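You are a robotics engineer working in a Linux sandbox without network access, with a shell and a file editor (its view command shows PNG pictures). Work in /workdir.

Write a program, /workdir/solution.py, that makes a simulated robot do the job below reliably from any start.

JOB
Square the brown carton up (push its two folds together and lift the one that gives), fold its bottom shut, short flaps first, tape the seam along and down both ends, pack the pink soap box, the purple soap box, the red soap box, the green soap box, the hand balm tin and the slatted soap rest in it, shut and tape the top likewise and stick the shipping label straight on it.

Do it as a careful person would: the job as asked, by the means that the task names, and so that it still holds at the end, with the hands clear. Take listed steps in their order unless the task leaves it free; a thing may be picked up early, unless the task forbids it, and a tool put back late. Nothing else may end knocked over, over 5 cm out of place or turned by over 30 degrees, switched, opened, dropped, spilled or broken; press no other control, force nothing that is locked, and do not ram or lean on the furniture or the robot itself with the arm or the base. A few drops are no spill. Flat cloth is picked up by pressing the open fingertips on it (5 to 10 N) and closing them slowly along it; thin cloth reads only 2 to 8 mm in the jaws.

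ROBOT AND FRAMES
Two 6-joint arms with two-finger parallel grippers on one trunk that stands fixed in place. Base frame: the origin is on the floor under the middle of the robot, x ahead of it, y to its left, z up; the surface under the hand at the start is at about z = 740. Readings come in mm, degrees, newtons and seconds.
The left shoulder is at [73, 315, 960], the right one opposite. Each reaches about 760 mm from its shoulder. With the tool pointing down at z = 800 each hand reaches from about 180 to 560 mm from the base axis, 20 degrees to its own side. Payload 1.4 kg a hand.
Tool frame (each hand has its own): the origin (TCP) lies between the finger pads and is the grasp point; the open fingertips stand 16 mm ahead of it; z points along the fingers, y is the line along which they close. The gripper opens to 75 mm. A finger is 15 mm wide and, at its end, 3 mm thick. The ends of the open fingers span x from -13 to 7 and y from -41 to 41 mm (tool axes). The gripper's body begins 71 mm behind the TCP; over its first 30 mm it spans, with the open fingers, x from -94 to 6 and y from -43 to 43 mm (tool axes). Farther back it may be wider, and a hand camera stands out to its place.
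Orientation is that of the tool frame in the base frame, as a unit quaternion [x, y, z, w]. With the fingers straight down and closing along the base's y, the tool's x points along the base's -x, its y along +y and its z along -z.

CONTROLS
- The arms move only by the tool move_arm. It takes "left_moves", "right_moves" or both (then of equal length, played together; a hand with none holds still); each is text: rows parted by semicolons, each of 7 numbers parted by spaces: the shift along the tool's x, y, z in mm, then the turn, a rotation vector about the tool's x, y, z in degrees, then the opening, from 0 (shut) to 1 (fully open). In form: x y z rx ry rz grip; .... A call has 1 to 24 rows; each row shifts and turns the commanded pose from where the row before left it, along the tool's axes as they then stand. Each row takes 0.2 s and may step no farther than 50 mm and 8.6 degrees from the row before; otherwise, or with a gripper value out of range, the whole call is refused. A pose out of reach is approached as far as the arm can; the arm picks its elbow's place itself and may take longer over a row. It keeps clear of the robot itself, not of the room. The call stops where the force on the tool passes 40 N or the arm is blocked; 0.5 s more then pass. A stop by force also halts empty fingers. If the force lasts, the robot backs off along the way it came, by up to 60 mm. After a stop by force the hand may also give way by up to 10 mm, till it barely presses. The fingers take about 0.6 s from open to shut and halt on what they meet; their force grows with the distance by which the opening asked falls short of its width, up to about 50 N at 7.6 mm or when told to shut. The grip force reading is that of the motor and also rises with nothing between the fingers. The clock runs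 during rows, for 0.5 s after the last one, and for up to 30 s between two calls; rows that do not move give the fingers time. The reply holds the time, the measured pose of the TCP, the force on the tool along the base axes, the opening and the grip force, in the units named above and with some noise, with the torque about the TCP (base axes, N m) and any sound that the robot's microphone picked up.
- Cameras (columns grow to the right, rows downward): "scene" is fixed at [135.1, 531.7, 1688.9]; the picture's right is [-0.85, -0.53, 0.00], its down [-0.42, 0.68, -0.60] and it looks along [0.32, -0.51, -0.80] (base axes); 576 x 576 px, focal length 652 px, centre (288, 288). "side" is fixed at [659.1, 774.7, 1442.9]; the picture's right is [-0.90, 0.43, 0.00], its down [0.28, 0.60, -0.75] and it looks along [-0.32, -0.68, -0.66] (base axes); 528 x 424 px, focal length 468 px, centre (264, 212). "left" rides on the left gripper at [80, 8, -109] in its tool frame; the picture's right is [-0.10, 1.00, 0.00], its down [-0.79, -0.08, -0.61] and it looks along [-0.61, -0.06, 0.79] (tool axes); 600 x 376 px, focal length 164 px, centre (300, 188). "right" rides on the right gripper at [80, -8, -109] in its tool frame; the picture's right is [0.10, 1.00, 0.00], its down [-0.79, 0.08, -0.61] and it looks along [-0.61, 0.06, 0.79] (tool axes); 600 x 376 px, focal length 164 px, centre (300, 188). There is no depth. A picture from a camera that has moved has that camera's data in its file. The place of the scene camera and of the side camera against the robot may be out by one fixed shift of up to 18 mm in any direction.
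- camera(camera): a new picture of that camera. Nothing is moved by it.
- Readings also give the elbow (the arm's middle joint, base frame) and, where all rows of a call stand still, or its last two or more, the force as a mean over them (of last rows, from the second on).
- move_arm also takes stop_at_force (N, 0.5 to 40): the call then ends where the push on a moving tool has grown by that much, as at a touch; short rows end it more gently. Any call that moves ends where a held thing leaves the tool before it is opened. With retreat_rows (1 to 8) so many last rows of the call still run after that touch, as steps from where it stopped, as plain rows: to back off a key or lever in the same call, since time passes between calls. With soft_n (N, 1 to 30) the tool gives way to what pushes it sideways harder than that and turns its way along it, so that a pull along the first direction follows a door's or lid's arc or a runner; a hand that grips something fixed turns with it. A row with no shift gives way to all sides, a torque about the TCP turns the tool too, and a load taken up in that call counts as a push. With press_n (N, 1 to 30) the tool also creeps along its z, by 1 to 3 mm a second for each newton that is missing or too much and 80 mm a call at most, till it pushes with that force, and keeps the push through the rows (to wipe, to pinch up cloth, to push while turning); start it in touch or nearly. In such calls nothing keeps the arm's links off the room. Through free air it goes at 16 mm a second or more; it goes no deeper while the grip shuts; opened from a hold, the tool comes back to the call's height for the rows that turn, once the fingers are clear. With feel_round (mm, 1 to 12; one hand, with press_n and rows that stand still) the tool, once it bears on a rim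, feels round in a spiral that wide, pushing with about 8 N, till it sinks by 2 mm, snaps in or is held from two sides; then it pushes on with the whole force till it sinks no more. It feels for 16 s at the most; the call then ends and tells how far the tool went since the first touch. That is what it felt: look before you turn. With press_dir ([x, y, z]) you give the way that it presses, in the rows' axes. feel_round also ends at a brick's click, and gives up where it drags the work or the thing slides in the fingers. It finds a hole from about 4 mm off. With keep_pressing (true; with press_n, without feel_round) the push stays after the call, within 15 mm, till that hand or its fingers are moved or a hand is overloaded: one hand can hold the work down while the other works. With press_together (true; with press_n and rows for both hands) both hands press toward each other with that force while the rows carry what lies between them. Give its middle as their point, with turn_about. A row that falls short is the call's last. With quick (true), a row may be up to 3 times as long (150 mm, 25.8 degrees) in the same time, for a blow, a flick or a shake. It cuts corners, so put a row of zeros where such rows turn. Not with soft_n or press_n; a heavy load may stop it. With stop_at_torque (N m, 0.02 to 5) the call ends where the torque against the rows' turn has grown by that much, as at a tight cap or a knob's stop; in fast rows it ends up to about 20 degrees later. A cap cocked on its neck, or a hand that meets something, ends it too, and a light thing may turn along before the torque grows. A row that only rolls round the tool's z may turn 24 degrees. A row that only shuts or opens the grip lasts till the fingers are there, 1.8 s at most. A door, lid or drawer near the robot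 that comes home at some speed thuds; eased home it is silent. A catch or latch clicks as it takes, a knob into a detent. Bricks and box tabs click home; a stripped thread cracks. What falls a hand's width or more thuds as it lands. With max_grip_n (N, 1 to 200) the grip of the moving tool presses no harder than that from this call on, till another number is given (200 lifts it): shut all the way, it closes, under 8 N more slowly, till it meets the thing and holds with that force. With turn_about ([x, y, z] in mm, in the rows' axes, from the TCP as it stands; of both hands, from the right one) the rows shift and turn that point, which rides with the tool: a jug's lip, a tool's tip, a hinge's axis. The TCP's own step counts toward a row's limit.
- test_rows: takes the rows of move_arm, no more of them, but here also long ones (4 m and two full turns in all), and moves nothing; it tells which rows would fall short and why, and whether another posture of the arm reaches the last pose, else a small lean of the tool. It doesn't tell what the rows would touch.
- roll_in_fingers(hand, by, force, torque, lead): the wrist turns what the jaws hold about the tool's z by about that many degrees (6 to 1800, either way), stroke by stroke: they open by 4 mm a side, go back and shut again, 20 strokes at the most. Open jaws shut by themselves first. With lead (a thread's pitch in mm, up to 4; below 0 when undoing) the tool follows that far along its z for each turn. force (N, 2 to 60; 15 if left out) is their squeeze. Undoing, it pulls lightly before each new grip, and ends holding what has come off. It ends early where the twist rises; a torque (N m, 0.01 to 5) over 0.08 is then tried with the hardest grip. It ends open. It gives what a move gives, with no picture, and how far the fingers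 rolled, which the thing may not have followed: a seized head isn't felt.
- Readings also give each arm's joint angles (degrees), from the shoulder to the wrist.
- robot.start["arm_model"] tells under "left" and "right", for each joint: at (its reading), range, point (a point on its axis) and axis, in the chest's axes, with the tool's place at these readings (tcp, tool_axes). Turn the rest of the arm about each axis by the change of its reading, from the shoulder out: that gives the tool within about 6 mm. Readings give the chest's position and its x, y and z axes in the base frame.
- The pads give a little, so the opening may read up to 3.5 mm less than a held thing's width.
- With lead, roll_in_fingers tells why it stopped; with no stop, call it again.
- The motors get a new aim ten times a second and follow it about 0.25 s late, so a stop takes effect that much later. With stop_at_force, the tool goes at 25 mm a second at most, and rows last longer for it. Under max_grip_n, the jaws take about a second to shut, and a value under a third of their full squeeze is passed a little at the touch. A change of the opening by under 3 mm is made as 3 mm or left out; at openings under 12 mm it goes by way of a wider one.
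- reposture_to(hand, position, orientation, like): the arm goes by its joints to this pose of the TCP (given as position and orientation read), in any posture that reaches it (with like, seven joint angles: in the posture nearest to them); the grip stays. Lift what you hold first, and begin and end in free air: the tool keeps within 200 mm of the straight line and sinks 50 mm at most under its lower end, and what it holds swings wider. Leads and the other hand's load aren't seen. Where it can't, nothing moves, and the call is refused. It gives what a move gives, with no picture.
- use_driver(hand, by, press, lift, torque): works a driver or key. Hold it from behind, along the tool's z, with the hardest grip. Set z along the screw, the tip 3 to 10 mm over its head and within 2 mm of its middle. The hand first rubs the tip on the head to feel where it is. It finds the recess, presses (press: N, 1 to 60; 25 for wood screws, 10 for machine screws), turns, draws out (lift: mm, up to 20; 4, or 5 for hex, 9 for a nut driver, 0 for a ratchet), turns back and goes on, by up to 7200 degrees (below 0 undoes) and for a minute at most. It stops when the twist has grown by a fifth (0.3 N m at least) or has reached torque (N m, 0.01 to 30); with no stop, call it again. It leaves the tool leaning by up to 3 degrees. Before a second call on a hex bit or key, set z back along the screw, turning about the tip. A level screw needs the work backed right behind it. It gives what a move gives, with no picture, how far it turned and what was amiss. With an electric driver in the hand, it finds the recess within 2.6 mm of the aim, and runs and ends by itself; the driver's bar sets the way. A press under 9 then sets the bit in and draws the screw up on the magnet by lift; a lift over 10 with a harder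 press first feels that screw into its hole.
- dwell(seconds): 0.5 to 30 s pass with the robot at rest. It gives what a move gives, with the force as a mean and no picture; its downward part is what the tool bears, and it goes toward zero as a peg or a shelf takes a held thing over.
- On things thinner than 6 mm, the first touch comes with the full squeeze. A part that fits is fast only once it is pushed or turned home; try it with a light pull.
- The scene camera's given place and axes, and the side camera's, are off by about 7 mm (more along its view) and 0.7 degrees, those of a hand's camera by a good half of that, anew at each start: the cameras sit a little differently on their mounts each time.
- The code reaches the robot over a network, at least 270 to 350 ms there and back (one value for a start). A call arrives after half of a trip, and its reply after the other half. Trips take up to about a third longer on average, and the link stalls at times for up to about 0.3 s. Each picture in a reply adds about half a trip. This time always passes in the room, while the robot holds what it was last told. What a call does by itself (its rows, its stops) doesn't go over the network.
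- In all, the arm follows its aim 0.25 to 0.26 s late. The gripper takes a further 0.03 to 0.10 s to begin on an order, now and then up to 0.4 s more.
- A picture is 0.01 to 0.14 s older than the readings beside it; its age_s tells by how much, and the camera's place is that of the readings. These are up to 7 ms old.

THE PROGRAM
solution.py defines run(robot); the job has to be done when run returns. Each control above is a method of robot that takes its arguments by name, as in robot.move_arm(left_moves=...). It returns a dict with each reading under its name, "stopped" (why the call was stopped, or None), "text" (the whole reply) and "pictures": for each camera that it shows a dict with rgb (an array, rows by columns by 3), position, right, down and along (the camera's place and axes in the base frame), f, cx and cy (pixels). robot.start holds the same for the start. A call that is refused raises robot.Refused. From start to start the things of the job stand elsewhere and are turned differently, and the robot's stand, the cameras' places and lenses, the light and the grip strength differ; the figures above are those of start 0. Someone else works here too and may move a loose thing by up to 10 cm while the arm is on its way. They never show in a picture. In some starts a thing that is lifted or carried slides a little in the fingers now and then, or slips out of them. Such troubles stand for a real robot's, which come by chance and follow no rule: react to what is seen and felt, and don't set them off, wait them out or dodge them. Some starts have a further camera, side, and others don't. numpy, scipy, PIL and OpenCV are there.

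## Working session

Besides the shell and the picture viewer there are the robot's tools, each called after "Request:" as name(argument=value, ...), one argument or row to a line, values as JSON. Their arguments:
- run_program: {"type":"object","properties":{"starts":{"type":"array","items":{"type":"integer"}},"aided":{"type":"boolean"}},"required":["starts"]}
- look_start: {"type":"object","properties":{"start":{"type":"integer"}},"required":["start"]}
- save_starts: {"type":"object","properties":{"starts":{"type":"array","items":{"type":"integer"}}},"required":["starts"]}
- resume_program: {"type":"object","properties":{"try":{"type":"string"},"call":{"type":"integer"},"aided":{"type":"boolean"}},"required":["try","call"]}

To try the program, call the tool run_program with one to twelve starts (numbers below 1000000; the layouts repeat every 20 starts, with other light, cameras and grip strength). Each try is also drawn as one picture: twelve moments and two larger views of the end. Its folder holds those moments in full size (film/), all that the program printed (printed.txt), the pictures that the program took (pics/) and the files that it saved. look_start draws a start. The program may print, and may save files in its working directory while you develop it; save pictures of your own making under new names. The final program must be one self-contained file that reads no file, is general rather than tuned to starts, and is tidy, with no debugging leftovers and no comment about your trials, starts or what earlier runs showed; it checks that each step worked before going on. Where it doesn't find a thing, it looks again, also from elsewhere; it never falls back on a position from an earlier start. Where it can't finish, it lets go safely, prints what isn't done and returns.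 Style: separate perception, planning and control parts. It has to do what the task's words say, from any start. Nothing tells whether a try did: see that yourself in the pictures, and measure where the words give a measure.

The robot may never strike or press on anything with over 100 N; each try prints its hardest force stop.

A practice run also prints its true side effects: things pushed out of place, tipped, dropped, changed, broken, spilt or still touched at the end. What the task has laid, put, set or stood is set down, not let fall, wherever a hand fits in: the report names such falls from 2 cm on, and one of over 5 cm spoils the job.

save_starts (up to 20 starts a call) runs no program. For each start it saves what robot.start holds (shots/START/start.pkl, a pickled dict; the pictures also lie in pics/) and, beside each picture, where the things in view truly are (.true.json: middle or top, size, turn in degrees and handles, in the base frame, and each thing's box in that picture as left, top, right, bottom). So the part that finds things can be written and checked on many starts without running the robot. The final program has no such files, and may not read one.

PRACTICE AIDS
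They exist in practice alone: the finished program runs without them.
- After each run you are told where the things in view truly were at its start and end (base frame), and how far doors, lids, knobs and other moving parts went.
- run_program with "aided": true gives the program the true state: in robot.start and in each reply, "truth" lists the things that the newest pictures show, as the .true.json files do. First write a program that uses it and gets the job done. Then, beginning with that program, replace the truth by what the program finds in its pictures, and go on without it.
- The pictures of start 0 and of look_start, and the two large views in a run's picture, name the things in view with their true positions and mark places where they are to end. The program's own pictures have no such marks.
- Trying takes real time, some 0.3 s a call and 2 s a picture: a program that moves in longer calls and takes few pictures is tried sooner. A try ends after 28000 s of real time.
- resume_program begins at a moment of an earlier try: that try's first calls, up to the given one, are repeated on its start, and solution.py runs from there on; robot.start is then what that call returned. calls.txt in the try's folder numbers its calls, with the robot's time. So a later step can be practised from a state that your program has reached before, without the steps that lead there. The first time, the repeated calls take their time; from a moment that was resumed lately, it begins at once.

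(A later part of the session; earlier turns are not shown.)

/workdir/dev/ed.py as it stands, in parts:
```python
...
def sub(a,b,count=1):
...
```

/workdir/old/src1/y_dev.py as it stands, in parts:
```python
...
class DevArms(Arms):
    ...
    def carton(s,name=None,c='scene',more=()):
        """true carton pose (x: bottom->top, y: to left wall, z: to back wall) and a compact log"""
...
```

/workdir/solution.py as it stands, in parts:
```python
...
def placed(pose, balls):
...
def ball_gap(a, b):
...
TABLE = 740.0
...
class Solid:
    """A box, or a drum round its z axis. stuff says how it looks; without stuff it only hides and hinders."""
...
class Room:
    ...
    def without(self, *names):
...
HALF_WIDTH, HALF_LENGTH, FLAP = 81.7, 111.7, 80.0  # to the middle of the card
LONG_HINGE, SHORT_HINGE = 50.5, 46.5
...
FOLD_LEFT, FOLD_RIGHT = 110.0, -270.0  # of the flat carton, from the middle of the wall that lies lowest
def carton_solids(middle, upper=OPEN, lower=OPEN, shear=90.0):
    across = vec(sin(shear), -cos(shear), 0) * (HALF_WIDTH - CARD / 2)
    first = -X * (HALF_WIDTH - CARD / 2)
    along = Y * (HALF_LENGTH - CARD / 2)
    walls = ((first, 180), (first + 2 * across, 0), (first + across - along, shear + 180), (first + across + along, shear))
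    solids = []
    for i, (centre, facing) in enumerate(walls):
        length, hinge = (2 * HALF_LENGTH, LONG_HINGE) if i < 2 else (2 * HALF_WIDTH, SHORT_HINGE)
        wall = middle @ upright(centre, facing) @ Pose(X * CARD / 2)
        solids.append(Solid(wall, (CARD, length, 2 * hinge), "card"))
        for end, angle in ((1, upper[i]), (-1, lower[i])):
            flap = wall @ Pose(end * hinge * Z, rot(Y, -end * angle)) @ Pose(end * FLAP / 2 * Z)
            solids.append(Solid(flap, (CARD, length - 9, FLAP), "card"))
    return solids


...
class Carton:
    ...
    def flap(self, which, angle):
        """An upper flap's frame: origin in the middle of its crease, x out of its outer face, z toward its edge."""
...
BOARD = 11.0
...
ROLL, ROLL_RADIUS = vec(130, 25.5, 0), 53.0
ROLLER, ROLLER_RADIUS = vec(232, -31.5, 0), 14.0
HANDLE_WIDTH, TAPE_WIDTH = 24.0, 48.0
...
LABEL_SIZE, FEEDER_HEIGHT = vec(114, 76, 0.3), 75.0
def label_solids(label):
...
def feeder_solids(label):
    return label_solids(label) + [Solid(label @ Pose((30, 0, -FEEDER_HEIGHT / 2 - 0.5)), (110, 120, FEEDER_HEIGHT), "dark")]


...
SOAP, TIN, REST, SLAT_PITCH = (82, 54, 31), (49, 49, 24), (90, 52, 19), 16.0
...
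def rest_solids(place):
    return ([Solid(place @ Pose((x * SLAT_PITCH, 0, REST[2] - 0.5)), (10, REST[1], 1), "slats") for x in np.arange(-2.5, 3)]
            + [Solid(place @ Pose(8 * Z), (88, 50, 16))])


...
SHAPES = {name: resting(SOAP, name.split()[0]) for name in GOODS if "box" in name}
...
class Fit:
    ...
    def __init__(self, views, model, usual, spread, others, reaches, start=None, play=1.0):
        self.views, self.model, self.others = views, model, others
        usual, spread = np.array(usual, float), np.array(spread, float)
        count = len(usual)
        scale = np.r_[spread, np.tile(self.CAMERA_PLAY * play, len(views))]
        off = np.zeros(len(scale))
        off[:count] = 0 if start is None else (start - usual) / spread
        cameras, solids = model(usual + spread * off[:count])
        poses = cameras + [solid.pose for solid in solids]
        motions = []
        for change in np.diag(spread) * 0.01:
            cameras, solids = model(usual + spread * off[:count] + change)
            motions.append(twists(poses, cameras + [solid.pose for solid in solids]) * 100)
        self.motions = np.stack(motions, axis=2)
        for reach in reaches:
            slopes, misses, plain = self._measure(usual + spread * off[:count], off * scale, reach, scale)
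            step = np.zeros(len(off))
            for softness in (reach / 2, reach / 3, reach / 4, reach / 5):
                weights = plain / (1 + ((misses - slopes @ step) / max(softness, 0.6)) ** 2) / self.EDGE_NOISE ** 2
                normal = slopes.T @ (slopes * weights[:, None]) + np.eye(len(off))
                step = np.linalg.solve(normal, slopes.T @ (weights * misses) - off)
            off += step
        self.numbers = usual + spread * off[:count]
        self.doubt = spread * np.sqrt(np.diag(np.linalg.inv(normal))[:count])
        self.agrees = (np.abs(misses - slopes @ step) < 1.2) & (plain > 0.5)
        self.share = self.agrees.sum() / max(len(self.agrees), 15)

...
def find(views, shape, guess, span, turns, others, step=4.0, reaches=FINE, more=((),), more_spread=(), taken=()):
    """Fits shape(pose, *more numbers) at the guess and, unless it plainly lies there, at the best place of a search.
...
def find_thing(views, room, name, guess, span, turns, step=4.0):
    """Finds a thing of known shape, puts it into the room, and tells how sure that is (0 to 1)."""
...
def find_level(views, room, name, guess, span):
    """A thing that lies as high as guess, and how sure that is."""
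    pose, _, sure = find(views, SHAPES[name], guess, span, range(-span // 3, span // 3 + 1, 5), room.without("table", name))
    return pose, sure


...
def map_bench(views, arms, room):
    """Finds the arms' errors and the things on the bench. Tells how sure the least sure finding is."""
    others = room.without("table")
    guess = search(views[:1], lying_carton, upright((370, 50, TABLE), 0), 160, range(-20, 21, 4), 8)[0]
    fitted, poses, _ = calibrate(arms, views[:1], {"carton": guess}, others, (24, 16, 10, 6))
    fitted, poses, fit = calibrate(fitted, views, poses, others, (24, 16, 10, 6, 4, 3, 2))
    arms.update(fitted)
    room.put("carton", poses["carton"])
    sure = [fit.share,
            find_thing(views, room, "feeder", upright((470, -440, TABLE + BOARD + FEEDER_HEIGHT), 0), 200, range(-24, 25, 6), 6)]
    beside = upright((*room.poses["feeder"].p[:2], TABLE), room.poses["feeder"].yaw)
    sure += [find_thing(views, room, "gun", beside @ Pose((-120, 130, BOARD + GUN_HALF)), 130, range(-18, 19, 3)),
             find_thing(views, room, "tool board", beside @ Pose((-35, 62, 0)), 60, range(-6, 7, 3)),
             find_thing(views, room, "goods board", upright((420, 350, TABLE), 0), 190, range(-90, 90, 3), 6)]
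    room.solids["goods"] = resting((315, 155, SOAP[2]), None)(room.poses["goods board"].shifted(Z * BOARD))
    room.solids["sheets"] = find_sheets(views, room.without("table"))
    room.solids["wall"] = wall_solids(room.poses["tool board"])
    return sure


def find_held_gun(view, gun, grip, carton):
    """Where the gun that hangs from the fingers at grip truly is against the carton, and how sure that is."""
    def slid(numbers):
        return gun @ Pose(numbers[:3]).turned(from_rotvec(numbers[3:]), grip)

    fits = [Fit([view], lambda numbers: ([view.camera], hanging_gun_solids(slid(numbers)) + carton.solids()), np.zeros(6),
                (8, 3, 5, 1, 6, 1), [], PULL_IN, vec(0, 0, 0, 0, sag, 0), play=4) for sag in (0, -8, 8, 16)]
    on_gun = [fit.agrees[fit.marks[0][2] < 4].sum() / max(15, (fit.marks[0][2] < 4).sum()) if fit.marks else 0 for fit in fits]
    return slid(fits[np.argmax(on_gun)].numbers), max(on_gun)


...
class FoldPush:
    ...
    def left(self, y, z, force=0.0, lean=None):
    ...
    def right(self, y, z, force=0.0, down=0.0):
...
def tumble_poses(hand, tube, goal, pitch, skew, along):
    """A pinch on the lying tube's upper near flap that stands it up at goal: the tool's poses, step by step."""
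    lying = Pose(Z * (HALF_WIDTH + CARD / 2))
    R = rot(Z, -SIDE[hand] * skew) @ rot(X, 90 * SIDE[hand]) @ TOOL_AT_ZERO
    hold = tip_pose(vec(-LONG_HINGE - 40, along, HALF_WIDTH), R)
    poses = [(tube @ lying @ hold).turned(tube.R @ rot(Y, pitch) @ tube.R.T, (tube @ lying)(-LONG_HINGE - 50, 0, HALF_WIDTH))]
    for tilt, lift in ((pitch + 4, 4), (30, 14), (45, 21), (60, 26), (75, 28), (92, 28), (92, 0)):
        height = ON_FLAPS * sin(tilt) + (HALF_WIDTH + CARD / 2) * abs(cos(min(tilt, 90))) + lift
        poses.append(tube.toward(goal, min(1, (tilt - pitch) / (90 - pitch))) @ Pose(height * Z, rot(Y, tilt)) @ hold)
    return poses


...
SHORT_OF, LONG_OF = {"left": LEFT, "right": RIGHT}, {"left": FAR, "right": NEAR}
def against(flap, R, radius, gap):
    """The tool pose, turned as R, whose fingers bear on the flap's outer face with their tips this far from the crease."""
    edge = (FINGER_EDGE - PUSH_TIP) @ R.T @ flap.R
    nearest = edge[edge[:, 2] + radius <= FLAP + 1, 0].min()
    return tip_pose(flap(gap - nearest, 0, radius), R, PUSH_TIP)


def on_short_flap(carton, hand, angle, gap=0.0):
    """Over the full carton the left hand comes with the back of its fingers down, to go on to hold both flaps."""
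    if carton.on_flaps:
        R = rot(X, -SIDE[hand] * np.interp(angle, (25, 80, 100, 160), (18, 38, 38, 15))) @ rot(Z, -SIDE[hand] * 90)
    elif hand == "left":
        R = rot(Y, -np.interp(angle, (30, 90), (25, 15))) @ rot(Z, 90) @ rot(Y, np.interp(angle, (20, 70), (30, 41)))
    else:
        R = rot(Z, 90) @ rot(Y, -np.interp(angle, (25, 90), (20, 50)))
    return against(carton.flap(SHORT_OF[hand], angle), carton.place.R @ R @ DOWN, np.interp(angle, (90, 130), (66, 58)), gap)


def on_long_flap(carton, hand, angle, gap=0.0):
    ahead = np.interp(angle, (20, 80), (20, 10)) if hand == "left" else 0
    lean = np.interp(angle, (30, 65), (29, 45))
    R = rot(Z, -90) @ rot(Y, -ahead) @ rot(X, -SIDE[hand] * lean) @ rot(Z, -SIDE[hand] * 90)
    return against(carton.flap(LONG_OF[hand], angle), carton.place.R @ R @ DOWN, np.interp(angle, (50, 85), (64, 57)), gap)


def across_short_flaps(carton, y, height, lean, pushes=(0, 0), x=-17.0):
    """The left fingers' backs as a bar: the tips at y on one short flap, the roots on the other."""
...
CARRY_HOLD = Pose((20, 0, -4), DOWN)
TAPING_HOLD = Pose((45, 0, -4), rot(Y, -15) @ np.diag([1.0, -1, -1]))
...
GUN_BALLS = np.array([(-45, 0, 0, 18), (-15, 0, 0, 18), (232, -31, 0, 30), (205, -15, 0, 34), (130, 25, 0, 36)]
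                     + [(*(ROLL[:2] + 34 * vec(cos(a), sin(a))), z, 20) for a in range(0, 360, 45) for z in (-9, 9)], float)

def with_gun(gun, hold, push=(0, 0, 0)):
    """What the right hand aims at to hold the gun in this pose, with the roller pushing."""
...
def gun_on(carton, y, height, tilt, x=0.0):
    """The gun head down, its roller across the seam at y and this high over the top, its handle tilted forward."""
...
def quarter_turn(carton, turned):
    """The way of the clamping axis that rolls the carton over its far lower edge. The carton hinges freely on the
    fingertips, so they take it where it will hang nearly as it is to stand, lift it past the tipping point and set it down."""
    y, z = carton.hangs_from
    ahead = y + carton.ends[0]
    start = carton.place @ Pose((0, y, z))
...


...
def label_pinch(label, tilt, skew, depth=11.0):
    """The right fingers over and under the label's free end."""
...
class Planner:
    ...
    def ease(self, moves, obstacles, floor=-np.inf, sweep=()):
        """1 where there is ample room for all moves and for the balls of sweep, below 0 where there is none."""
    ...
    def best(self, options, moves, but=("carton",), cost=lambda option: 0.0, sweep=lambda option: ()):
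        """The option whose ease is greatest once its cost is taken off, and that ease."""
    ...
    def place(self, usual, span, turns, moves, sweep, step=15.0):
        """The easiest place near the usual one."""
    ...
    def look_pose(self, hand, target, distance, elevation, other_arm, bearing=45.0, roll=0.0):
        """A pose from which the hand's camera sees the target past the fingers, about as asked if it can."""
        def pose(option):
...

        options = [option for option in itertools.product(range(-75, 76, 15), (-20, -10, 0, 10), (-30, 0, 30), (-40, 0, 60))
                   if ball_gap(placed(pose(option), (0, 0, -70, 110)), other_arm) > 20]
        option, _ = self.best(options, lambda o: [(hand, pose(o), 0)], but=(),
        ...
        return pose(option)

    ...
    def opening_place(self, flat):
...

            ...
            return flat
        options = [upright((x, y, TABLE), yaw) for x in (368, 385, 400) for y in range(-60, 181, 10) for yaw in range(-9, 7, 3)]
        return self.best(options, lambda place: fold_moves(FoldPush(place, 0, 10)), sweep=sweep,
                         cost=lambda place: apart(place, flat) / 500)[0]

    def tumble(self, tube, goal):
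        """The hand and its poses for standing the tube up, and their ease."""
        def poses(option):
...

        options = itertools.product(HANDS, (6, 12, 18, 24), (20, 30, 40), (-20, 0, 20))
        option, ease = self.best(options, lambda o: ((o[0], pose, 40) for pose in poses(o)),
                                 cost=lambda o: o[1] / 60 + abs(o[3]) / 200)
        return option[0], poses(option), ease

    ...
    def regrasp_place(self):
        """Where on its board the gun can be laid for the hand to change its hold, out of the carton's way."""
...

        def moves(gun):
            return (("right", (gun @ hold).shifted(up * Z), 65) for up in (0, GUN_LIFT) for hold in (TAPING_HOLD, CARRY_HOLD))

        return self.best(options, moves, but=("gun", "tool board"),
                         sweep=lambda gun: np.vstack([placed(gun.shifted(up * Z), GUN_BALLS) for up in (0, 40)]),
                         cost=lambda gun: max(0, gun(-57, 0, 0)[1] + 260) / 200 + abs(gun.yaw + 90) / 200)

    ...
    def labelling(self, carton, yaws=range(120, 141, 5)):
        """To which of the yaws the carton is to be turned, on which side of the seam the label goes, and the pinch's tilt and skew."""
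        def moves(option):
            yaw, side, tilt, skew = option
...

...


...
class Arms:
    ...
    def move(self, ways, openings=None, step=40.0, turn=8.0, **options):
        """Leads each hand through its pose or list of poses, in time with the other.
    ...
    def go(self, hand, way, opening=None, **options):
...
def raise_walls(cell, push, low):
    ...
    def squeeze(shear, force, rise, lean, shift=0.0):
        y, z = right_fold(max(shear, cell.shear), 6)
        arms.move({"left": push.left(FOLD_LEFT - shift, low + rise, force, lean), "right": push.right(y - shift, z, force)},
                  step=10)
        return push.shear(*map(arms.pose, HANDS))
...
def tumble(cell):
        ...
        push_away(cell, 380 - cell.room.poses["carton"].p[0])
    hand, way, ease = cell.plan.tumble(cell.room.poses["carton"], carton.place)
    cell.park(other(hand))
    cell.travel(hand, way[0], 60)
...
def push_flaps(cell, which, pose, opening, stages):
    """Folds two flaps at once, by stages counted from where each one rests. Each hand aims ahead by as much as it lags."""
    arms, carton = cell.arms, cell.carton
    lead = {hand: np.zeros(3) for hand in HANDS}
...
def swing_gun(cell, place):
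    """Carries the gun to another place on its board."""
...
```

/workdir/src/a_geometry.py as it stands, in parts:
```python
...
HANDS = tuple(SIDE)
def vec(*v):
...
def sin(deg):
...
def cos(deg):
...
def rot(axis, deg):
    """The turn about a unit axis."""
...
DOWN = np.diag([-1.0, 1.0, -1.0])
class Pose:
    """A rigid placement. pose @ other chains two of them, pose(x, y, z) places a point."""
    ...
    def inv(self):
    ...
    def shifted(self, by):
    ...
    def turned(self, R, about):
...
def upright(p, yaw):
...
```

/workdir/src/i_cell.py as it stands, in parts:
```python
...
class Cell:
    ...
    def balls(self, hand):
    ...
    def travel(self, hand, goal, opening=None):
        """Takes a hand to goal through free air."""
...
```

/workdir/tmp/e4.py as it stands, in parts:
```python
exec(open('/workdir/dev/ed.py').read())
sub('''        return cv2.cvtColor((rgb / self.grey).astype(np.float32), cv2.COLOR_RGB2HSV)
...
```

```bash
cd /workdir && sed -n 1990,2300p solution.py
```

```text
    cell.pinch("right", "flap", 1.5, 6)
    arms.go("right", [far_flap_pinch(carton, angle) for angle in (15, 30, 45)], turn=5)
    meanwhile()
    arms.go("right", far_flap_pinch(carton, 60), turn=5)
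    arms.dwell(5)
    let_go_of_flap(cell, "right", far_flap_pinch(carton, 34))
    cell.set_standing(carton.at(flaps=(0, 31, *np.maximum(carton.flaps[2:], 85))))
    flaps = cell.look_at_flaps()
    if flaps[FAR] < 20 or min(flaps[2:]) < 70:
        raise Trouble("the long flap doesn't keep the short ones down")


def overbend_short_flaps(cell):
    """Bends the empty carton's short flaps right in, so that they stay level by themselves."""
    make_room(cell, folding_moves, move_to_fold)
    arms, carton = cell.arms, cell.carton
    push_short_flaps(cell, 91, 115, 140, OVERBEND)
    arms.dwell(4)
    arms.move({hand: [on_short_flap(carton, hand, angle, 3) for angle in (140, 115, 90, 65, 40)] for hand in HANDS}, step=25)
    cell.set_standing(carton.at(flaps=(0, 0, 92, 92)))
    if min(cell.look_at_flaps()[2:]) < 83:
        raise Trouble("the short flaps sprang back")


def fold_over_short_flaps(cell):
    if cell.carton.flaps[FAR] < 24:
        cell.park("left")
        cell.travel("right", far_flap_pinch(cell.carton, cell.carton.flaps[FAR]) @ Pose(-60 * Z), 45)
        cell.confirm("carton", cell.note_standing, ["right"])
        twist_far_flap(cell)


def hold_and_fold_over(cell):
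    """Folds the full carton's short flaps in, and holds both with one hand till a long flap lies over them."""
    make_room(cell, folding_moves, move_to_fold)
    arms, carton = cell.arms, cell.carton
    push_short_flaps(cell, 91)
    arms.move({"right": arms.aim("right").shifted(carton.place.R @ (25 * X)),
               "left": across_short_flaps(carton, 47, 3, 28, (4, 0), x=-5)}, {"left": 0}, step=15)
    arms.go("left", [across_short_flaps(carton, y, height, lean) for y, height, lean in ((22, 7, 28), (-47, 9, 30), (-47, 1, 32))],
            step=15)
    arms.go("left", across_short_flaps(carton, -47, -1, 38, (4, 4)), turn=4)
    pressing = arms.pose("right")
    arms.go("right", [pressing.shifted(carton.place.R @ away) for away in ((0, -25, 30), (0, -70, 100))], step=25)
    arms.go("right", far_flap_pinch(carton, 0) @ Pose(-60 * Z), 45, step=25)
    away = [across_short_flaps(carton, *pose) for pose in ((-42, 18, 36), (0, 32, 34), (35, 100, 30, (0, 0), -30))]
    twist_far_flap(cell, lambda: arms.go("left", away, step=25))


def carry(cell, goal):
    """Takes the standing carton by its near flap to goal, and keeps hold of the flap."""
    arms, carton = cell.arms, cell.carton
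    hold = near_flap_pinch(carton, carton.flaps[NEAR])
    cell.park("right")
    cell.travel("left", hold @ Pose(-60 * Z), 45)
    cell.confirm("carton", cell.note_standing, ["left"])
    cell.carton_may_be = [carton.at(carton.place.toward(goal, part)) for part in (0.5, 1)]
    arms.go("left", hold, step=25)
    cell.pinch("left", "flap", 1.5, 6)
    arms.go("left", [near_flap_pinch(carton.at(carton.place.toward(goal, part).shifted(2 * Z)), 0)
                     for part in np.linspace(0, 1.03, 9)[1:]], step=20, turn=5)
    cell.set_standing(carton.at(goal))
    arms.go("left", near_flap_pinch(cell.carton, 0))


def make_room(cell, moves, move_carton):
    """Has the carton moved if the moves to come can't be made where it stands."""
    if cell.plan.ease(moves(cell.carton), cell.room.obstacles("table", "carton", *GOODS)) < 0:
        move_carton(cell)


def let_go_of_flap(cell, hand, pinch):
    cell.arms.go(hand, pinch)
    cell.arms.grip(hand, 24)
    cell.arms.go(hand, pinch @ Pose(-70 * Z))


def turn_to_tape(cell):
    """Takes the carton to where it is taped, and bends its near flap over the crease's stiff start."""
    goal = cell.plan.taping_place(cell.carton)
    carry(cell, goal)
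    cell.arms.go("left", [near_flap_pinch(cell.carton, angle) for angle in (12, 24, 35)], turn=5)
    cell.arms.dwell(3)
    let_go_of_flap(cell, "left", near_flap_pinch(cell.carton, 20))
    cell.set_standing(cell.carton.at(flaps=(18, 26, 84, 84)))
    cell.look_at_carton()


def fold_long_flaps(cell):
    """Presses both long flaps down, so that they spring back no more than halfway."""
    arms, carton = cell.arms, cell.carton
    push_flaps(cell, LONG_OF, on_long_flap, 50, (12, 25, 40, 57, 76, 94))
    arms.dwell(8)
    arms.move({hand: [arms.pose(hand).shifted(up * Z) for up in (10, 65)] for hand in HANDS}, step=20)
    cell.set_standing(carton.at(flaps=(51, 51, 87, 87)))
    if min(cell.look_at_flaps()[:2]) < 42:
        raise Trouble("the long flaps sprang back")


def take_gun(cell, hold):
    arms, cell.sought = cell.arms, "gun"
    near = (cell.room.poses["gun"] @ hold).shifted(50 * Z)
    cell.travel("right", near.shifted(60 * Z), 65)
    cell.confirm("gun", cell.finder("gun"), ["right"])
    gun = cell.room.poses["gun"]
    lower_fingers(arms, "right", gun @ hold, 45)
    cell.pinch("right", "gun's handle", HANDLE_WIDTH - 4.5, HANDLE_WIDTH + 2)
    hold = Pose(gun.inv().apply(arms.pose("right").p) * (1, 0, 1), hold.R)
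    cell.hold("right", "gun", hold)
    arms.go("right", [with_gun(gun.shifted(up * Z), hold) for up in (0, 30, GUN_LIFT)], step=22)


def lower_fingers(arms, hand, grasp, height):
    """Lowers open fingers round a thing, making up for what the soft arm misses just above it."""
    arms.go(hand, grasp.shifted(height * Z), step=20)
    aim = grasp.shifted(grasp.p + height * Z - arms.pose(hand).p)
    arms.go(hand, [aim.shifted(height * Z), aim], stop_at_force=10)
    if arms.pose(hand).p[2] > grasp.p[2] + 7:
        raise Trouble("the fingers came down on something")


def bring_gun(cell, gun):
    cell.travel("right", gun @ cell.holds["right"][1])


def lay_gun(cell, gun):
    arms, (_, hold) = cell.arms, cell.holds["right"]
    bring_gun(cell, gun.shifted(GUN_LIFT * Z))
    arms.go("right", with_gun(gun.shifted(15 * Z), hold), step=25)
    arms.go("right", [with_gun(gun, hold), gun @ hold], step=7)
    cell.release("right", 65, gun)
    arms.go("right", (gun @ hold).shifted(110 * Z))
    cell.confirm("gun", cell.finder("gun"), ["right"])


def swing_gun(cell, place):
    """Carries the gun to another place on its board."""
    take_gun(cell, CARRY_HOLD)
    bring_gun(cell, head_up(cell.room.poses["gun"]))
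    bring_gun(cell, head_up(place))
    lay_gun(cell, place)


def fetch_gun(cell):
    """Lays the gun crosswise on its board, where the hand can take it head down."""
    place, ease = cell.plan.regrasp_place()
    swing_gun(cell, place)


def return_gun(cell):
    if apart(cell.room.poses["gun"], cell.gun_home) > 25:
        swing_gun(cell, cell.gun_home)


TAIL = 43.0  # how far the tape goes down each end


class Roller:
    """Leads the gun's roller over the carton, and steers it back whenever it has left the seam.
    A point of its way is (y, height over the top, tilt, push along the seam, push upward)."""

    def __init__(self, cell):
        self.cell, self.aside, self.higher = cell, 0.0, 0.0

    def run(self, *way, step=8.0):
        """Gives the y and the height that the roller has got to."""
        arms, carton, (_, hold) = self.cell.arms, self.cell.carton, self.cell.holds["right"]
        arms.go("right", [with_gun(gun_on(carton, y, height + self.higher, tilt, self.aside), hold,
                                   carton.place.R @ (0, ahead, up)) for y, height, tilt, ahead, up in way], step=step, turn=4)
        astray, y, height = (carton.place.inv() @ arms.pose("right") @ hold.inv()).apply(ROLLER)
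        self.aside = float(np.clip(self.aside - 0.7 * astray, -15, 15))
        return y, height - carton.top

    def hover(self, y, height):
        self.higher += height - self.run((y, height, 0, 0, 0), step=20)[1]

    def urge(self, point, nudge, arrived):
        """Runs to the point, and on by nudges (y, height) till the roller, which trails far behind, has arrived."""
        for count in range(5):
            if arrived(*self.run(vec(*point) + count * vec(*nudge, 0, 0, 0))):
                return
        raise Trouble("the roller is stuck")


def hold_flaps_shut(cell):
    carton = cell.carton
    cell.travel("left", astride_seam(carton, 90), 72)
    cell.arms.go("left", [astride_seam(carton, *press) for press in ((50, 0), (25, 10), (0, 18))], step=10)
    cell.arms.go("left", astride_seam(carton, 0, 24), 35)


def start_tape(arms, roller):
    """Presses the tape's end on the wall and rolls upward, till the tape is heard coming off the roll."""
    for push in (6.5, 8.5, 10.5):
        roller.hover(-150, -TAIL)
        roller.run((-150, -TAIL, 0, 0, 0), (-129, -TAIL, 0, 0, 0), (-129, -TAIL, 0, push, 0))
        arms.heard.clear()
        roller.run((-129, -23, 0, push - 0.5, 2), (-129, -15, 0, 5, 2), step=6)
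        if arms.heard[-1:] == ["rip"]:
            return
        roller.run((-150, -15, 0, 0, 0))
    raise Trouble("the tape doesn't stick")


def tape_over_top(cell, roller):
    """Round the first edge and along the seam. The left hand makes way once the tape holds the flaps."""
    arms, carton = cell.arms, cell.carton
    roller.run((-129, -3, 0, 2.5, 2), (-128, 8, 0, 1.2, 2))
    roller.urge((-125, 18, 0, 1, 2), (0, 6), lambda y, height: height > 13)
    roller.urge((-104, 15, 0, 1.5, -3), (8, 1), lambda y, height: y > -108)
    roller.run((-90, 14, 0, 1.5, -8), (-65, 14, 1, 1.5, -8), step=10)
    roller.urge((-34, 14, 3, 1.5, -8), (8, 0), lambda y, height: y > -45)
    arms.go("left", [astride_seam(carton, 0), astride_seam(carton, 30)], step=15)
    arms.go("left", beside_seam(carton, 30), 0)
    arms.go("left", [beside_seam(carton, 0), beside_seam(carton, 0, 22)], step=10)
    for y, tilt in ((5, 17), (45, 30), (90, 42)):
        roller.run((y, 14, tilt, 1.5, -8), step=12)


def tape_down_end(arms, roller):
    """Round the last edge and down the wall, with the gun tilted so far that its blade stays clear."""
    roller.higher = 0.0
    roller.urge((122, 13, 43, 1.5, -3), (7, 0), lambda y, height: y > 127 or height < 3)
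    _, height = roller.run((126, -6, 45, 0, -2), (118, -18, 49, -3, -2))
    if height > -5 or "snap" in arms.heard:
        raise Trouble("the tape didn't get round the last edge")
    roller.higher = max(0.0, -19 - height)
    arms.heard.clear()
    roller.urge((115, -TAIL, 50, -5, -1.5), (0, -4), lambda y, height: height < 4 - TAIL)
    if height > 10 - TAIL and ("snap" in arms.heard or "rip" not in arms.heard):
        raise Trouble("the tape didn't go down the end in one strip")


def cut_tape(arms, roller):
    """Tips the gun back till its blade meets the wall, and takes it away."""
    for tilt, push in ((36, 4), (29, 5), (22, 6)):
        if arms.heard[-1:] != ["snap"]:
            roller.run((115, -TAIL - 2, tilt, -push, 0))
    roller.run((150, -TAIL, 25, 0, 0), step=25)


def sight_gun(cell):
    """Holds the gun up at the start of the seam, and sees with the other hand how it sits in the fingers."""
    arms, (_, hold) = cell.arms, cell.holds["right"]
    for _ in range(2):
        gun = gun_on(cell.carton, -154, 42, 0)
        bring_gun(cell, gun)
        cell.travel("left", cell.plan.look_pose("left", gun(170, 0, 0), 290, 15, cell.balls("right"),
                                                80 - cell.carton.place.yaw, 75), 0)
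        (view,) = cell.confirm("carton", cell.note_standing, ["left"])
        seen, sure = find_held_gun(view, arms.pose("right") @ hold.inv(), hold.p, cell.carton)
        if sure < 0.25:
            raise Trouble("the gun can't be made out in the fingers")
        hold = seen.inv() @ arms.pose("right")
        cell.hold("right", "gun", hold)
        if apart(seen, gun) < 30:
            return


def run_tape(cell):
    arms, roller = cell.arms, Roller(cell)
    take_gun(cell, TAPING_HOLD)
    sight_gun(cell)
    hold_flaps_shut(cell)
    start_tape(arms, roller)
    arms.heard.clear()
    tape_over_top(cell, roller)
    tape_down_end(arms, roller)
    cut_tape(arms, roller)
    cell.carton.taped = True
    arms.go("left", [beside_seam(cell.carton, 0), beside_seam(cell.carton, 45)], step=25)
    cell.set_standing(cell.carton.at(flaps=SHUT))
    cell.park("left")
    roller.run((152, 55, 25, 0, 0), (45, 60, 15, 0, 0), (-154, 48, 0, 0, 0), step=30)
    lay_gun(cell, cell.room.poses["gun"])


def tape_seam(cell):
    """Runs one strip of tape up one end, along the seam and down the other end, while the left hand holds the flaps."""
    if not cell.carton.taped:
        run_tape(cell)
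    views = cell.look_at_carton()
    if min(cell.carton.flaps[:2]) < 72 or tape_contrast(views, cell.carton).min() < 0.15:
        cell.carton.taped = False
        raise Trouble("the tape doesn't cover the seam")


def roll_over(cell, turned):
    """Clamps the carton between two fingertips and rolls it a quarter turn, so that it stands like turned."""
    def clamp(axes, gap=0.0, force=0.0, **pace):
        cell.arms.move({hand: [clamping(hand, axis, gap, force) for axis in axes] for hand in HANDS}, **pace)

    turned = turned.at(cell.plan.turning_place(cell.carton, turned))
    for hand in HANDS:
        cell.travel(hand, clamping(hand, quarter_turn(cell.carton, turned)[0].shifted(40 * Z), 50), 0)
    cell.confirm("carton", cell.note_standing, HANDS)
    way = quarter_turn(cell.carton, turned)
    unturned = cell.carton.at(turned.place @ Pose(Y * (70 - cell.carton.hangs_from[0])))
    cell.carton_may_be = [turned, unturned]
    clamp(way[:1], gap=20)
    for force in (0, 8):
        clamp(way[:1], force=force, step=10)
    clamp(way[1:-1], force=8, step=11)
    clamp(way[-1:], force=8, step=6)
    for gap in (3, 25):
        clamp(way[-1:], gap, step=10)
    clamp([way[-1].shifted(40 * Z)], 50)
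    cell.set_standing(turned)
    cell.look_at_carton(unturned)
    if type(cell.carton) is not type(turned):
        raise Trouble("the carton didn't roll over")
```

```bash
cd /workdir && sed -n 2300,2590p solution.py
```

```text
        raise Trouble("the carton didn't roll over")


def turn_on_end(cell):
    if cell.carton.on_flaps:
        roll_over(cell, CartonOnEnd(Pose()))


def turn_top_up(cell):
    if isinstance(cell.carton, CartonOnEnd):
        roll_over(cell, Carton(Pose(), on_flaps=False))


def move_to_fold(cell):
    goal = cell.plan.folding_place(cell.carton)
    carry(cell, goal)
    let_go_of_flap(cell, "left", near_flap_pinch(cell.carton, 0))
    cell.look_at_carton()


def find_goods(cell):
    board = cell.room.poses["goods board"]
    cell.park("right")
    views = [cell.look(board(x, 0, BOARD), ["left"], 300, 75)[0] for x in (-80, 80)]
    cell.room.remove("goods")
    for name in sorted(GOODS, key=lambda name: "red" not in name):  # in bright light, red could pass for pink
        cell.room.poses[name] = board.shifted(BOARD * Z)
        if not cell.finder(name)(views, 160):
            cell.look_for_thing(name)


def pick_up(cell, name, hold, grasp):
    """Takes one of the goods by a grasp that leads to hold, both given in its own frame."""
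    arms, poses, cell.sought = cell.arms, cell.room.poses, name
    width = GOODS[name][2 if on_edge(poses[name]) else 1]
    height = cell.plan.sight_height(poses[name] @ grasp, poses[name].p)
    cell.travel("left", (poses[name] @ grasp).shifted(max(height, 70) * Z), ITEM_OPENING)
    arms.go("left", (poses[name] @ grasp).shifted(height * Z), step=20)
    cell.confirm(name, cell.finder(name), ["left"])
    lower_fingers(arms, "left", poses[name] @ grasp, 34)
    cell.pinch("left", name, width - 5, width + 7, force=10)
    cell.hold("left", name, hold)
    arms.go("left", (poses[name] @ grasp).shifted(60 * Z), step=20)


def put_down(cell, way, place):
    """Brings what the left hand holds down along way to place, and goes back up empty."""
    arms, (name, _) = cell.arms, cell.holds["left"]
    arms.go("left", way[1:-1], step=25)
    arms.go("left", way[-1], step=6)
    if cell.has_lost("left"):
        raise Trouble(f"the {name} slipped away")
    cell.release("left", cell.gripped["left"] + 12, place)
    arms.go("left", way[-2::-1], step=30)


def set_aside(cell):
    """Lays what the left hand holds flat on a free place, from where it can be taken as packing needs."""
    name, hold = cell.holds["left"]
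    if on_edge(cell.room.poses[name]):
        place, way = cell.plan.tipping_place(name, hold)
        cell.travel("left", way[0])
        put_down(cell, way, place)
        cell.look_for_thing(name)
    else:
        place = cell.plan.relay_place(name, hold)
        way = [(place @ hold).shifted(up * Z) for up in (70, 12, 0)]
        cell.travel("left", way[0])
        put_down(cell, way, place)


def take_for_packing(cell, name):
    """Picks one of the goods up. If it can't be taken as packing needs, it is first set down elsewhere."""
    for enough in (0.25, 0, -0.2):
        hold, grasp, ease = cell.plan.pick(name)
        if ease > enough and not on_edge(cell.room.poses[name]):
            return pick_up(cell, name, hold, grasp)
        hold, grasp, ease = cell.plan.pick(name, (-10, 0, 10, 20, PACKING_LEAN), (0, -9, 9, -18, 18), (0, -22, 22))
        if ease < -0.7:
            break
        pick_up(cell, name, hold, grasp)
        set_aside(cell)
    raise Trouble(f"the {name} is out of reach")


def pack(cell, name):
    """Sets one of the goods on the lower of two stacks in the carton, which the other hand's camera watches."""
    def way():
        return [in_carton(cell.carton, name, end, floor, above) for above in (*np.linspace(212 - floor, 12, 6), 1)]

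    room = cell.room
    if not cell.carton.holds(name, room.poses[name]):
        make_room(cell, packing_moves, move_to_fold)
        cell.travel("right", cell.plan.look_pose("right", cell.carton.place(0, 0, 80), 400, 35, cell.balls("left"), 80), 0)
        floor, end = min((cell.plan.stack_height(cell.carton, end, name), end) for end in (-1, 1))
        take_for_packing(cell, name)
        cell.travel("left", way()[0])
        cell.confirm("carton", cell.note_standing, HANDS)
        put_down(cell, way(), cell.carton.place @ upright((-3, end * STACK_AT, floor), 90))
        if not cell.finder(name)([cell.view("left")], 30, POSSIBLE):
            cell.look_for_thing(name)
        if not cell.carton.holds(name, room.poses[name]):
            raise Trouble(f"the {name} isn't in the carton")
    cell.carton.contents[name] = cell.carton.place.inv() @ room.poses[name]


def packing(name):
    def step(cell):
        pack(cell, name)

    step.__name__ = "pack the " + name
    return step


def turn_to_label(cell):
    """Pushes the shut carton round, till the right hand can bring the label in along its seam."""
    arms, carton = cell.arms, cell.carton
    (yaw, *_), ease = cell.plan.labelling(carton)
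    if carton.place.yaw > yaw - 4:
        return
    for hand in HANDS:
        cell.travel(hand, beside_wall(carton, hand, 14, carton.top + 50), 0)
    cell.confirm("carton", cell.note_standing, HANDS)
    turned = [carton.at(upright(carton.place.p, part)) for part in np.linspace(carton.place.yaw, yaw, 7)]
    cell.carton_may_be = turned[3::3]
    arms.move({hand: beside_wall(carton, hand, 14, carton.top - 25) for hand in HANDS}, step=20)
    arms.move({hand: [beside_wall(each, hand, -4, carton.top - 25) for each in turned] for hand in HANDS}, step=12)
    arms.move({hand: [beside_wall(turned[-1], hand, 14, carton.top + up) for up in (-25, 40)] for hand in HANDS}, step=20)
    cell.set_standing(turned[-1])
    cell.look_at_carton()


def peel_label(cell, tilt, skew):
    arms = cell.arms
    cell.look_for_thing("feeder", POSSIBLE)
    label = cell.room.poses["feeder"]
    cell.travel("right", label_pinch(label, tilt, skew, -30), 30)
    arms.approach("right", label_pinch(label, tilt, skew, -10), label_pinch(label, tilt, skew), step=10)
    cell.pinch("right", "label", -1, 2.5)
    cell.hold("right", "label", label_pinch(Pose(), tilt, skew))
    arms.go("right", [label_pinch(label.shifted(up * Z), tilt, skew, depth) for up, depth in ((10, 3), (30, -27))], step=7)
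    arms.go("right", label_pinch(label.shifted(90 * Z), tilt, skew, -47), step=20)


def lay_label(cell, side):
    """Brings the label over the carton, presses its far half on with the left fingers, and lets go of the near one."""
    arms, (_, hold) = cell.arms, cell.holds["right"]
    spot = label_spot(cell.carton, side)
    cell.travel("right", spot.shifted(80 * Z) @ hold)
    cell.travel("left", on_label(spot, 85, 0, 110), 0)
    cell.confirm("carton", cell.note_standing, HANDS)
    spot = label_spot(cell.carton, side)
    arms.go("right", [spot.shifted(up * Z) @ hold for up in (40, 7)], step=10)
    arms.go("left", on_label(spot, 35, 0, 50))
    arms.go("left", [on_label(spot, 35, 0, 0), on_label(spot, 35, 0, 0, 8)], step=10)
    cell.release("right", 14, spot)
    holding_pose = arms.aim("right")
    arms.go("right", [holding_pose.shifted(spot.R @ away) for away in ((-15, 0, 3), (-40, 0, 10))], step=6)
    arms.go("right", holding_pose.shifted(spot.R @ (-90, 0, 50)), step=20)
    arms.go("left", [on_label(spot, 35, 0, 0), on_label(spot, 35, 0, 20)], step=15)


def press_label(cell):
    arms, spot = cell.arms, cell.room.poses["label"]
    for x in (0, -40):
        arms.go("left", [on_label(spot, x, 0, *press) for press in ((20, 0), (0, 0), (0, 8), (0, 0), (20, 0))], step=15)
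    arms.go("left", on_label(spot, -40, 0, 70))


def stick_label(cell):
    if "label" not in cell.room.solids:
        if not cell.holds["right"] and cell.plan.labelling(cell.carton, [cell.carton.place.yaw])[1] < -0.2:
            turn_to_label(cell)
        (_, side, tilt, skew), _ = cell.plan.labelling(cell.carton, [cell.carton.place.yaw])
        if not cell.holds["right"]:
            peel_label(cell, tilt, skew)
        lay_label(cell, side)
        press_label(cell)
    views = cell.look_at_carton()
    cell.park(*HANDS)
    if not cell.finder("label")(views, NEARBY) and not cell.finder("label")(views, 135):
        cell.room.remove("label")
        raise Trouble("the label isn't on the carton")
    if abs(wrap(cell.room.poses["label"].yaw - cell.carton.place.yaw, 90)) > 5:
        print("The label isn't straight.")


# --------------------------------------------------------------------------------------
# Control: getting over troubles, and the job as a whole
# --------------------------------------------------------------------------------------
STEPS = [survey, square_up, stand_up, overbend_short_flaps, fold_over_short_flaps, turn_to_tape, fold_long_flaps,
         fetch_gun, tape_seam, turn_on_end, turn_top_up, move_to_fold, find_goods, *map(packing, GOODS),
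         hold_and_fold_over, turn_to_tape, fold_long_flaps, tape_seam, return_gun, turn_to_label, stick_label]
TRIES = 5


def back_off(cell, hand):
    """Opens an empty hand, or one on the carton, and draws it back."""
    arms = cell.arms
    if apart(arms.pose(hand), parked(hand)) > 20 and cell.room.obstacles().gap(arms.balls(hand)) < 45:
        arms.grip(hand, max(arms.width(hand), 25))
        with contextlib.suppress(Trouble):
            arms.go(hand, (arms.pose(hand) @ Pose(-65 * Z)).shifted(25 * Z), step=20)


def note_loss(cell, hand):
    """Expects what has slipped out of a hand to lie under the last stretch of its way."""
    name, hold = cell.holds[hand]
    taken, lost = cell.room.poses[name], cell.arms.pose(hand) @ hold.inv()
    print(f"The {name} slipped out of the fingers.")
    cell.release(hand, 30, taken.shifted((lost.p - taken.p) * (0.6, 0.6, 0)))
    if name == "label":
        cell.room.remove(name)


def free_hands(cell):
    """Takes the hands away from the work, and sets down what they hold, save the label.
    The gun goes first, while the left hand may still hold the carton against the pull of the tape."""
    for hand in [hand for hand in HANDS if cell.has_lost(hand)]:
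        note_loss(cell, hand)
    if cell.holds["right"] and cell.holds["right"][0] == "gun":
        lay_gun(cell, cell.room.poses["gun"])
    for hand in HANDS:
        if not cell.holds[hand]:
            back_off(cell, hand)
    if cell.holds["left"]:
        cell.arms.go("left", cell.arms.pose("left").shifted(40 * Z), step=20)
        set_aside(cell)
    cell.park(*HANDS)


def clear_up(cell):
    """Leaves the bench in order when the job can't be finished."""
    free_hands(cell)
    if cell.holds["right"]:
        back = cell.room.poses["feeder"].shifted(5 * Z) @ cell.holds["right"][1]
        cell.travel("right", back.shifted(70 * Z))
        cell.arms.go("right", back, step=10)
        cell.release("right", 20, cell.room.poses["feeder"])
        cell.arms.go("right", back @ Pose(-60 * Z), step=10)
    if cell.gun_home:
        return_gun(cell)
    cell.park("right")


def find_carton_anew(cell):
    """Finds the carton in whatever state a failed step has left it."""
    def note(views, span):
        guesses = cell.carton.variants() if cell.carton else []
        return cell.note_carton(views, span, standing=guesses + cell.carton_may_be,
                                shears=(FLAT_SHEAR, 20, 40, 65, 88) if cell.shear else ())

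    cell.look_for("carton", cell.room.poses["carton"](0, 0, 80), note, distance=380)


def do(cell, step):
    """Does a step. Where it goes wrong, frees the hands, finds the things anew and tries again."""
    cell.carton_may_be, cell.sought = [], None
    for attempt in range(TRIES):
        try:
            if attempt:
                free_hands(cell)
                if cell.sought:
                    cell.look_for_thing(cell.sought)
                if step is not survey:
                    find_carton_anew(cell)
            step(cell)
            return True
        except Exception as trouble:
            print(f"{title(step)}: {trouble}")
    return False


def title(step):
    return step.__name__.replace("_", " ")


def run(robot):
    cell, undone = Cell(robot), []
    for step in STEPS:
        if undone not in ([], [return_gun]) or not do(cell, step):
            undone.append(step)
    if undone:
            clear_up(cell)
        print("Not done:", ", ".join(map(title, undone)))
    else:
        print("The carton is packed, taped and labelled.")
```

```bash
cd /workdir && cp -r src old/src_before_tidy 2>/dev/null; python3 - <<'EOF'
exec(open('/workdir/dev/ed.py').read())
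sub('''    hand, way, ease = cell.plan.tumble(cell.room.poses["carton"], carton.place)
    log("   tumble", hand, "to", fp(carton.place), f"{ease:.2f}")  #DEV''',
'''    hand, way = cell.plan.tumble(cell.room.poses["carton"], carton.place)
    log("   tumble", hand, "to", fp(carton.place))  #DEV''')
sub('''        """The hand and its poses for standing the tube up, and their ease."""''','''        """The hand and its poses for standing the tube up."""''')
sub('''        option, ease = self.best(options, lambda o: ((o[0], pose, 40) for pose in poses(o)),
                                 cost=lambda o: o[1] / 60 + abs(o[3]) / 200)
        return option[0], poses(option), ease''','''        option, _ = self.best(options, lambda o: ((o[0], pose, 40) for pose in poses(o)),
                              cost=lambda o: o[1] / 60 + abs(o[3]) / 200)
        return option[0], poses(option)''')
sub('''    place, ease = cell.plan.regrasp_place()
    log("   regrasp at", fp(place), f"{ease:.2f}")  #DEV
    swing_gun(cell, place)''','''    swing_gun(cell, cell.plan.regrasp_place())''')
sub('''cost=lambda gun: max(0, gun(-57, 0, 0)[1] + 260) / 200 + abs(gun.yaw + 90) / 200)''','''cost=lambda gun: max(0, gun(-57, 0, 0)[1] + 260) / 200 + abs(gun.yaw + 90) / 200)[0]''')
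sub('''    (yaw, *_), ease = cell.plan.labelling(carton)
    log("   label plan", yaw, _, f"{ease:.2f}")  #DEV''','''    (yaw, *_), _ = cell.plan.labelling(carton)''')
sub('''        self.doubt = spread * np.sqrt(np.diag(np.linalg.inv(normal))[:count])\n''','')
sub('''ROLLER, ROLLER_RADIUS = vec(232, -31.5, 0), 14.0''','''ROLLER = vec(232, -31.5, 0)''')
# long lines
sub('''    walls = ((first, 180), (first + 2 * across, 0), (first + across - along, shear + 180), (first + across + along, shear))''',
'''    walls = ((first, 180), (first + 2 * across, 0),
             (first + across - along, shear + 180), (first + across + along, shear))''')
sub('''    return label_solids(label) + [Solid(label @ Pose((30, 0, -FEEDER_HEIGHT / 2 - 0.5)), (110, 120, FEEDER_HEIGHT), "dark")]''',
'''    body = Solid(label @ Pose((30, 0, -FEEDER_HEIGHT / 2 - 0.5)), (110, 120, FEEDER_HEIGHT), "dark")
    return label_solids(label) + [body]''')
sub('''    return ([Solid(place @ Pose((x * SLAT_PITCH, 0, REST[2] - 0.5)), (10, REST[1], 1), "slats") for x in np.arange(-2.5, 3)]
            + [Solid(place @ Pose(8 * Z), (88, 50, 16))])''',
'''    slats = [Solid(place @ Pose((x * SLAT_PITCH, 0, REST[2] - 0.5)), (10, REST[1], 1), "slats")
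             for x in np.arange(-2.5, 3)]
    return slats + [Solid(place @ Pose(8 * Z), (88, 50, 16))]''')
sub('''    pose, _, sure = find(views, SHAPES[name], guess, span, range(-span // 3, span // 3 + 1, 5), room.without("table", name))''',
'''    turns = range(-span // 3, span // 3 + 1, 5)
    pose, _, sure = find(views, SHAPES[name], guess, span, turns, room.without("table", name))''')
sub('''    sure = [fit.share,
            find_thing(views, room, "feeder", upright((470, -440, TABLE + BOARD + FEEDER_HEIGHT), 0), 200, range(-24, 25, 6), 6)]''',
'''    right_end = upright((470, -440, TABLE + BOARD + FEEDER_HEIGHT), 0)
    sure = [fit.share, find_thing(views, room, "feeder", right_end, 200, range(-24, 25, 6), 6)]''')
sub('''    on_gun = [fit.agrees[fit.marks[0][2] < 4].sum() / max(15, (fit.marks[0][2] < 4).sum()) if fit.marks else 0 for fit in fits]
''','''    agreeing = [fit.agrees[fit.marks[0][2] < 4] if fit.marks else [] for fit in fits]
    on_gun = [sum(agrees) / max(15, len(agrees)) for agrees in agreeing]
''')
sub('''    poses = [(tube @ lying @ hold).turned(tube.R @ rot(Y, pitch) @ tube.R.T, (tube @ lying)(-LONG_HINGE - 50, 0, HALF_WIDTH))]''',
'''    pivot = (tube @ lying)(-LONG_HINGE - 50, 0, HALF_WIDTH)
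    poses = [(tube @ lying @ hold).turned(tube.R @ rot(Y, pitch) @ tube.R.T, pivot)]''')
sub('''    """The tool pose, turned as R, whose fingers bear on the flap's outer face with their tips this far from the crease."""''',
'''    """The tool pose, turned as R, whose fingers bear on the flap's outer face, their tips this far from the crease."""''')
sub('''    return against(carton.flap(SHORT_OF[hand], angle), carton.place.R @ R @ DOWN, np.interp(angle, (90, 130), (66, 58)), gap)''',
'''    radius = np.interp(angle, (90, 130), (66, 58))
    return against(carton.flap(SHORT_OF[hand], angle), carton.place.R @ R @ DOWN, radius, gap)''')
sub('''    return against(carton.flap(LONG_OF[hand], angle), carton.place.R @ R @ DOWN, np.interp(angle, (50, 85), (64, 57)), gap)''',
'''    radius = np.interp(angle, (50, 85), (64, 57))
    return against(carton.flap(LONG_OF[hand], angle), carton.place.R @ R @ DOWN, radius, gap)''')
sub('''                     + [(*(ROLL[:2] + 34 * vec(cos(a), sin(a))), z, 20) for a in range(0, 360, 45) for z in (-9, 9)], float)''',
'''                     + [(*(ROLL[:2] + 34 * vec(cos(a), sin(a))), z, 20) for a in range(0, 360, 45) for z in (-9, 9)])''')
sub('''    """The way of the clamping axis that rolls the carton over its far lower edge. The carton hinges freely on the
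    fingertips, so they take it where it will hang nearly as it is to stand, lift it past the tipping point and set it down."""''',
'''    """The way of the clamping axis that rolls the carton over its far lower edge. The carton hinges freely on the
    fingertips, so they take it where it will hang nearly as it is to stand, lift it past the tipping point
    and set it down."""''')
sub('''        options = [option for option in itertools.product(range(-75, 76, 15), (-20, -10, 0, 10), (-30, 0, 30), (-40, 0, 60))
                   if ball_gap(placed(pose(option), (0, 0, -70, 110)), other_arm) > 20]''',
'''        options = itertools.product(range(-75, 76, 15), (-20, -10, 0, 10), (-30, 0, 30), (-40, 0, 60))
        options = [option for option in options if ball_gap(placed(pose(option), (0, 0, -70, 110)), other_arm) > 20]''')
sub('''        options = [upright((x, y, TABLE), yaw) for x in (368, 385, 400) for y in range(-60, 181, 10) for yaw in range(-9, 7, 3)]''',
'''        options = [upright((x, y, TABLE), yaw)
                   for x in (368, 385, 400) for y in range(-60, 181, 10) for yaw in range(-9, 7, 3)]''')
sub('''            return (("right", (gun @ hold).shifted(up * Z), 65) for up in (0, GUN_LIFT) for hold in (TAPING_HOLD, CARRY_HOLD))''',
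'''            return (("right", (gun @ hold).shifted(up * Z), 65)
                    for up in (0, GUN_LIFT) for hold in (TAPING_HOLD, CARRY_HOLD))''')
sub('''        """To which of the yaws the carton is to be turned, on which side of the seam the label goes, and the pinch's tilt and skew."""''',
'''        """To which of the yaws the carton is to be turned, on which side of the seam the label goes,
        and the pinch's tilt and skew; and the ease of that."""''')
sub('''        arms.move({"left": push.left(FOLD_LEFT - shift, low + rise, force, lean), "right": push.right(y - shift, z, force)},
                  step=10)''','''        arms.move({"left": push.left(FOLD_LEFT - shift, low + rise, force, lean),
                   "right": push.right(y - shift, z, force)}, step=10)''')
sub('''    """Folds two flaps at once, by stages counted from where each one rests. Each hand aims ahead by as much as it lags."""''',
'''    """Folds two flaps at once, by stages counted from where each one rests.
    Each hand aims ahead by as much as it lags."""''')
sub('''    arms.move({hand: [on_short_flap(carton, hand, angle, 3) for angle in (140, 115, 90, 65, 40)] for hand in HANDS}, step=25)''',
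'''    arms.move({hand: [on_short_flap(carton, hand, angle, 3) for angle in (140, 115, 90, 65, 40)] for hand in HANDS},
              step=25)''')
sub('''    arms.go("left", [across_short_flaps(carton, y, height, lean) for y, height, lean in ((22, 7, 28), (-47, 9, 30), (-47, 1, 32))],
            step=15)''','''    arms.go("left", [across_short_flaps(carton, *pose) for pose in ((22, 7, 28), (-47, 9, 30), (-47, 1, 32))], step=15)''')
sub('''        arms.go("right", [with_gun(gun_on(carton, y, height + self.higher, tilt, self.aside), hold,
                                   carton.place.R @ (0, ahead, up)) for y, height, tilt, ahead, up in way], step=step, turn=4)''',
'''        aims = [with_gun(gun_on(carton, y, height + self.higher, tilt, self.aside), hold, carton.place.R @ (0, *push))
                for y, height, tilt, *push in way]
        arms.go("right", aims, step=step, turn=4)''')
sub('''        cell.travel("right", cell.plan.look_pose("right", cell.carton.place(0, 0, 80), 400, 35, cell.balls("left"), 80), 0)''',
'''        watching = cell.plan.look_pose("right", cell.carton.place(0, 0, 80), 400, 35, cell.balls("left"), 80)
        cell.travel("right", watching, 0)''')
sub('''    arms.go("right", [label_pinch(label.shifted(up * Z), tilt, skew, depth) for up, depth in ((10, 3), (30, -27))], step=7)''',
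'''    arms.go("right", [label_pinch(label.shifted(up * Z), tilt, skew, depth) for up, depth in ((10, 3), (30, -27))],
            step=7)''')
s=open('/workdir/src/a_geometry.py').read()
doc='''"""Squares a flat carton up, folds and tapes its bottom, packs the goods, folds and tapes its top, and labels it.

Models      the arms' build, and the things of the job as boxes and drums
Perception  fits the outlines of those solids to the hand cameras' pictures, and finds the arms' errors on the way
Planning    picks holds, places and ways that leave the joints and the other things room
Control     moves the arms, checks each step by sight, grip or sound, and tries it again where it went wrong
"""
'''
open('/workdir/src/a_geometry.py','w').write(doc+s)
s=open('/workdir/src/i_cell.py').read()
open('/workdir/src/i_cell.py','w').write(s.rstrip('\n')+'\n\n\n')
EOF
grep -n "regrasp_place\|plan.tumble\|\.doubt" src/*.py dev/*.py dry.py | head -20; ./mk final && python3 dev/lint.py; grep -n "^# [A-Z]" solution.py | head -30
```

```text
src/g_poses.py:331:    def regrasp_place(self):
src/j_steps.py:166:    hand, way = cell.plan.tumble(cell.room.poses["carton"], carton.place)
src/k_steps.py:47:    swing_gun(cell, cell.plan.regrasp_place())
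undefined set()
spacing 19
spacing 518
20:# Geometry (mm, degrees, newtons; base frame unless said otherwise)
115:# The arms' build
262:# The things of the job
337:# The carton's own frame lies in the middle of the squared tube: x across the seam, y along it, z through it.
431:# The gun's frame: origin in the handle, x toward the head, z along the roller's axle (up where it lies).
452:# The label's frame: origin in its middle, x along it, into the feeder.
465:# The goods, in the order of packing. Each one's frame lies under its middle, with x along it.
517:# Perception: pictures
519:# How stuff looks once the table is made grey: hue and its range, then the limits of saturation and of brightness
612:# Perception: fitting solids to pictures
790:# Perception: finding the things and the arms' errors
989:# Planning: ways through the room
1041:# Planning: how the hands take and push things
1112:# The edge of a finger that can bear on a flap: the tip's two corners, then the hollow back up to the hand.
1176:# The right hand's two holds on the gun's handle: the one that reaches it where it is kept, and the one for taping.
1281:# Planning: where on the bench to do each step
1519:# Control: the arms
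1636:# Control: moving and looking
1812:# Control: the steps of the job
2512:# Control: getting over troubles, and the job as a whole
```

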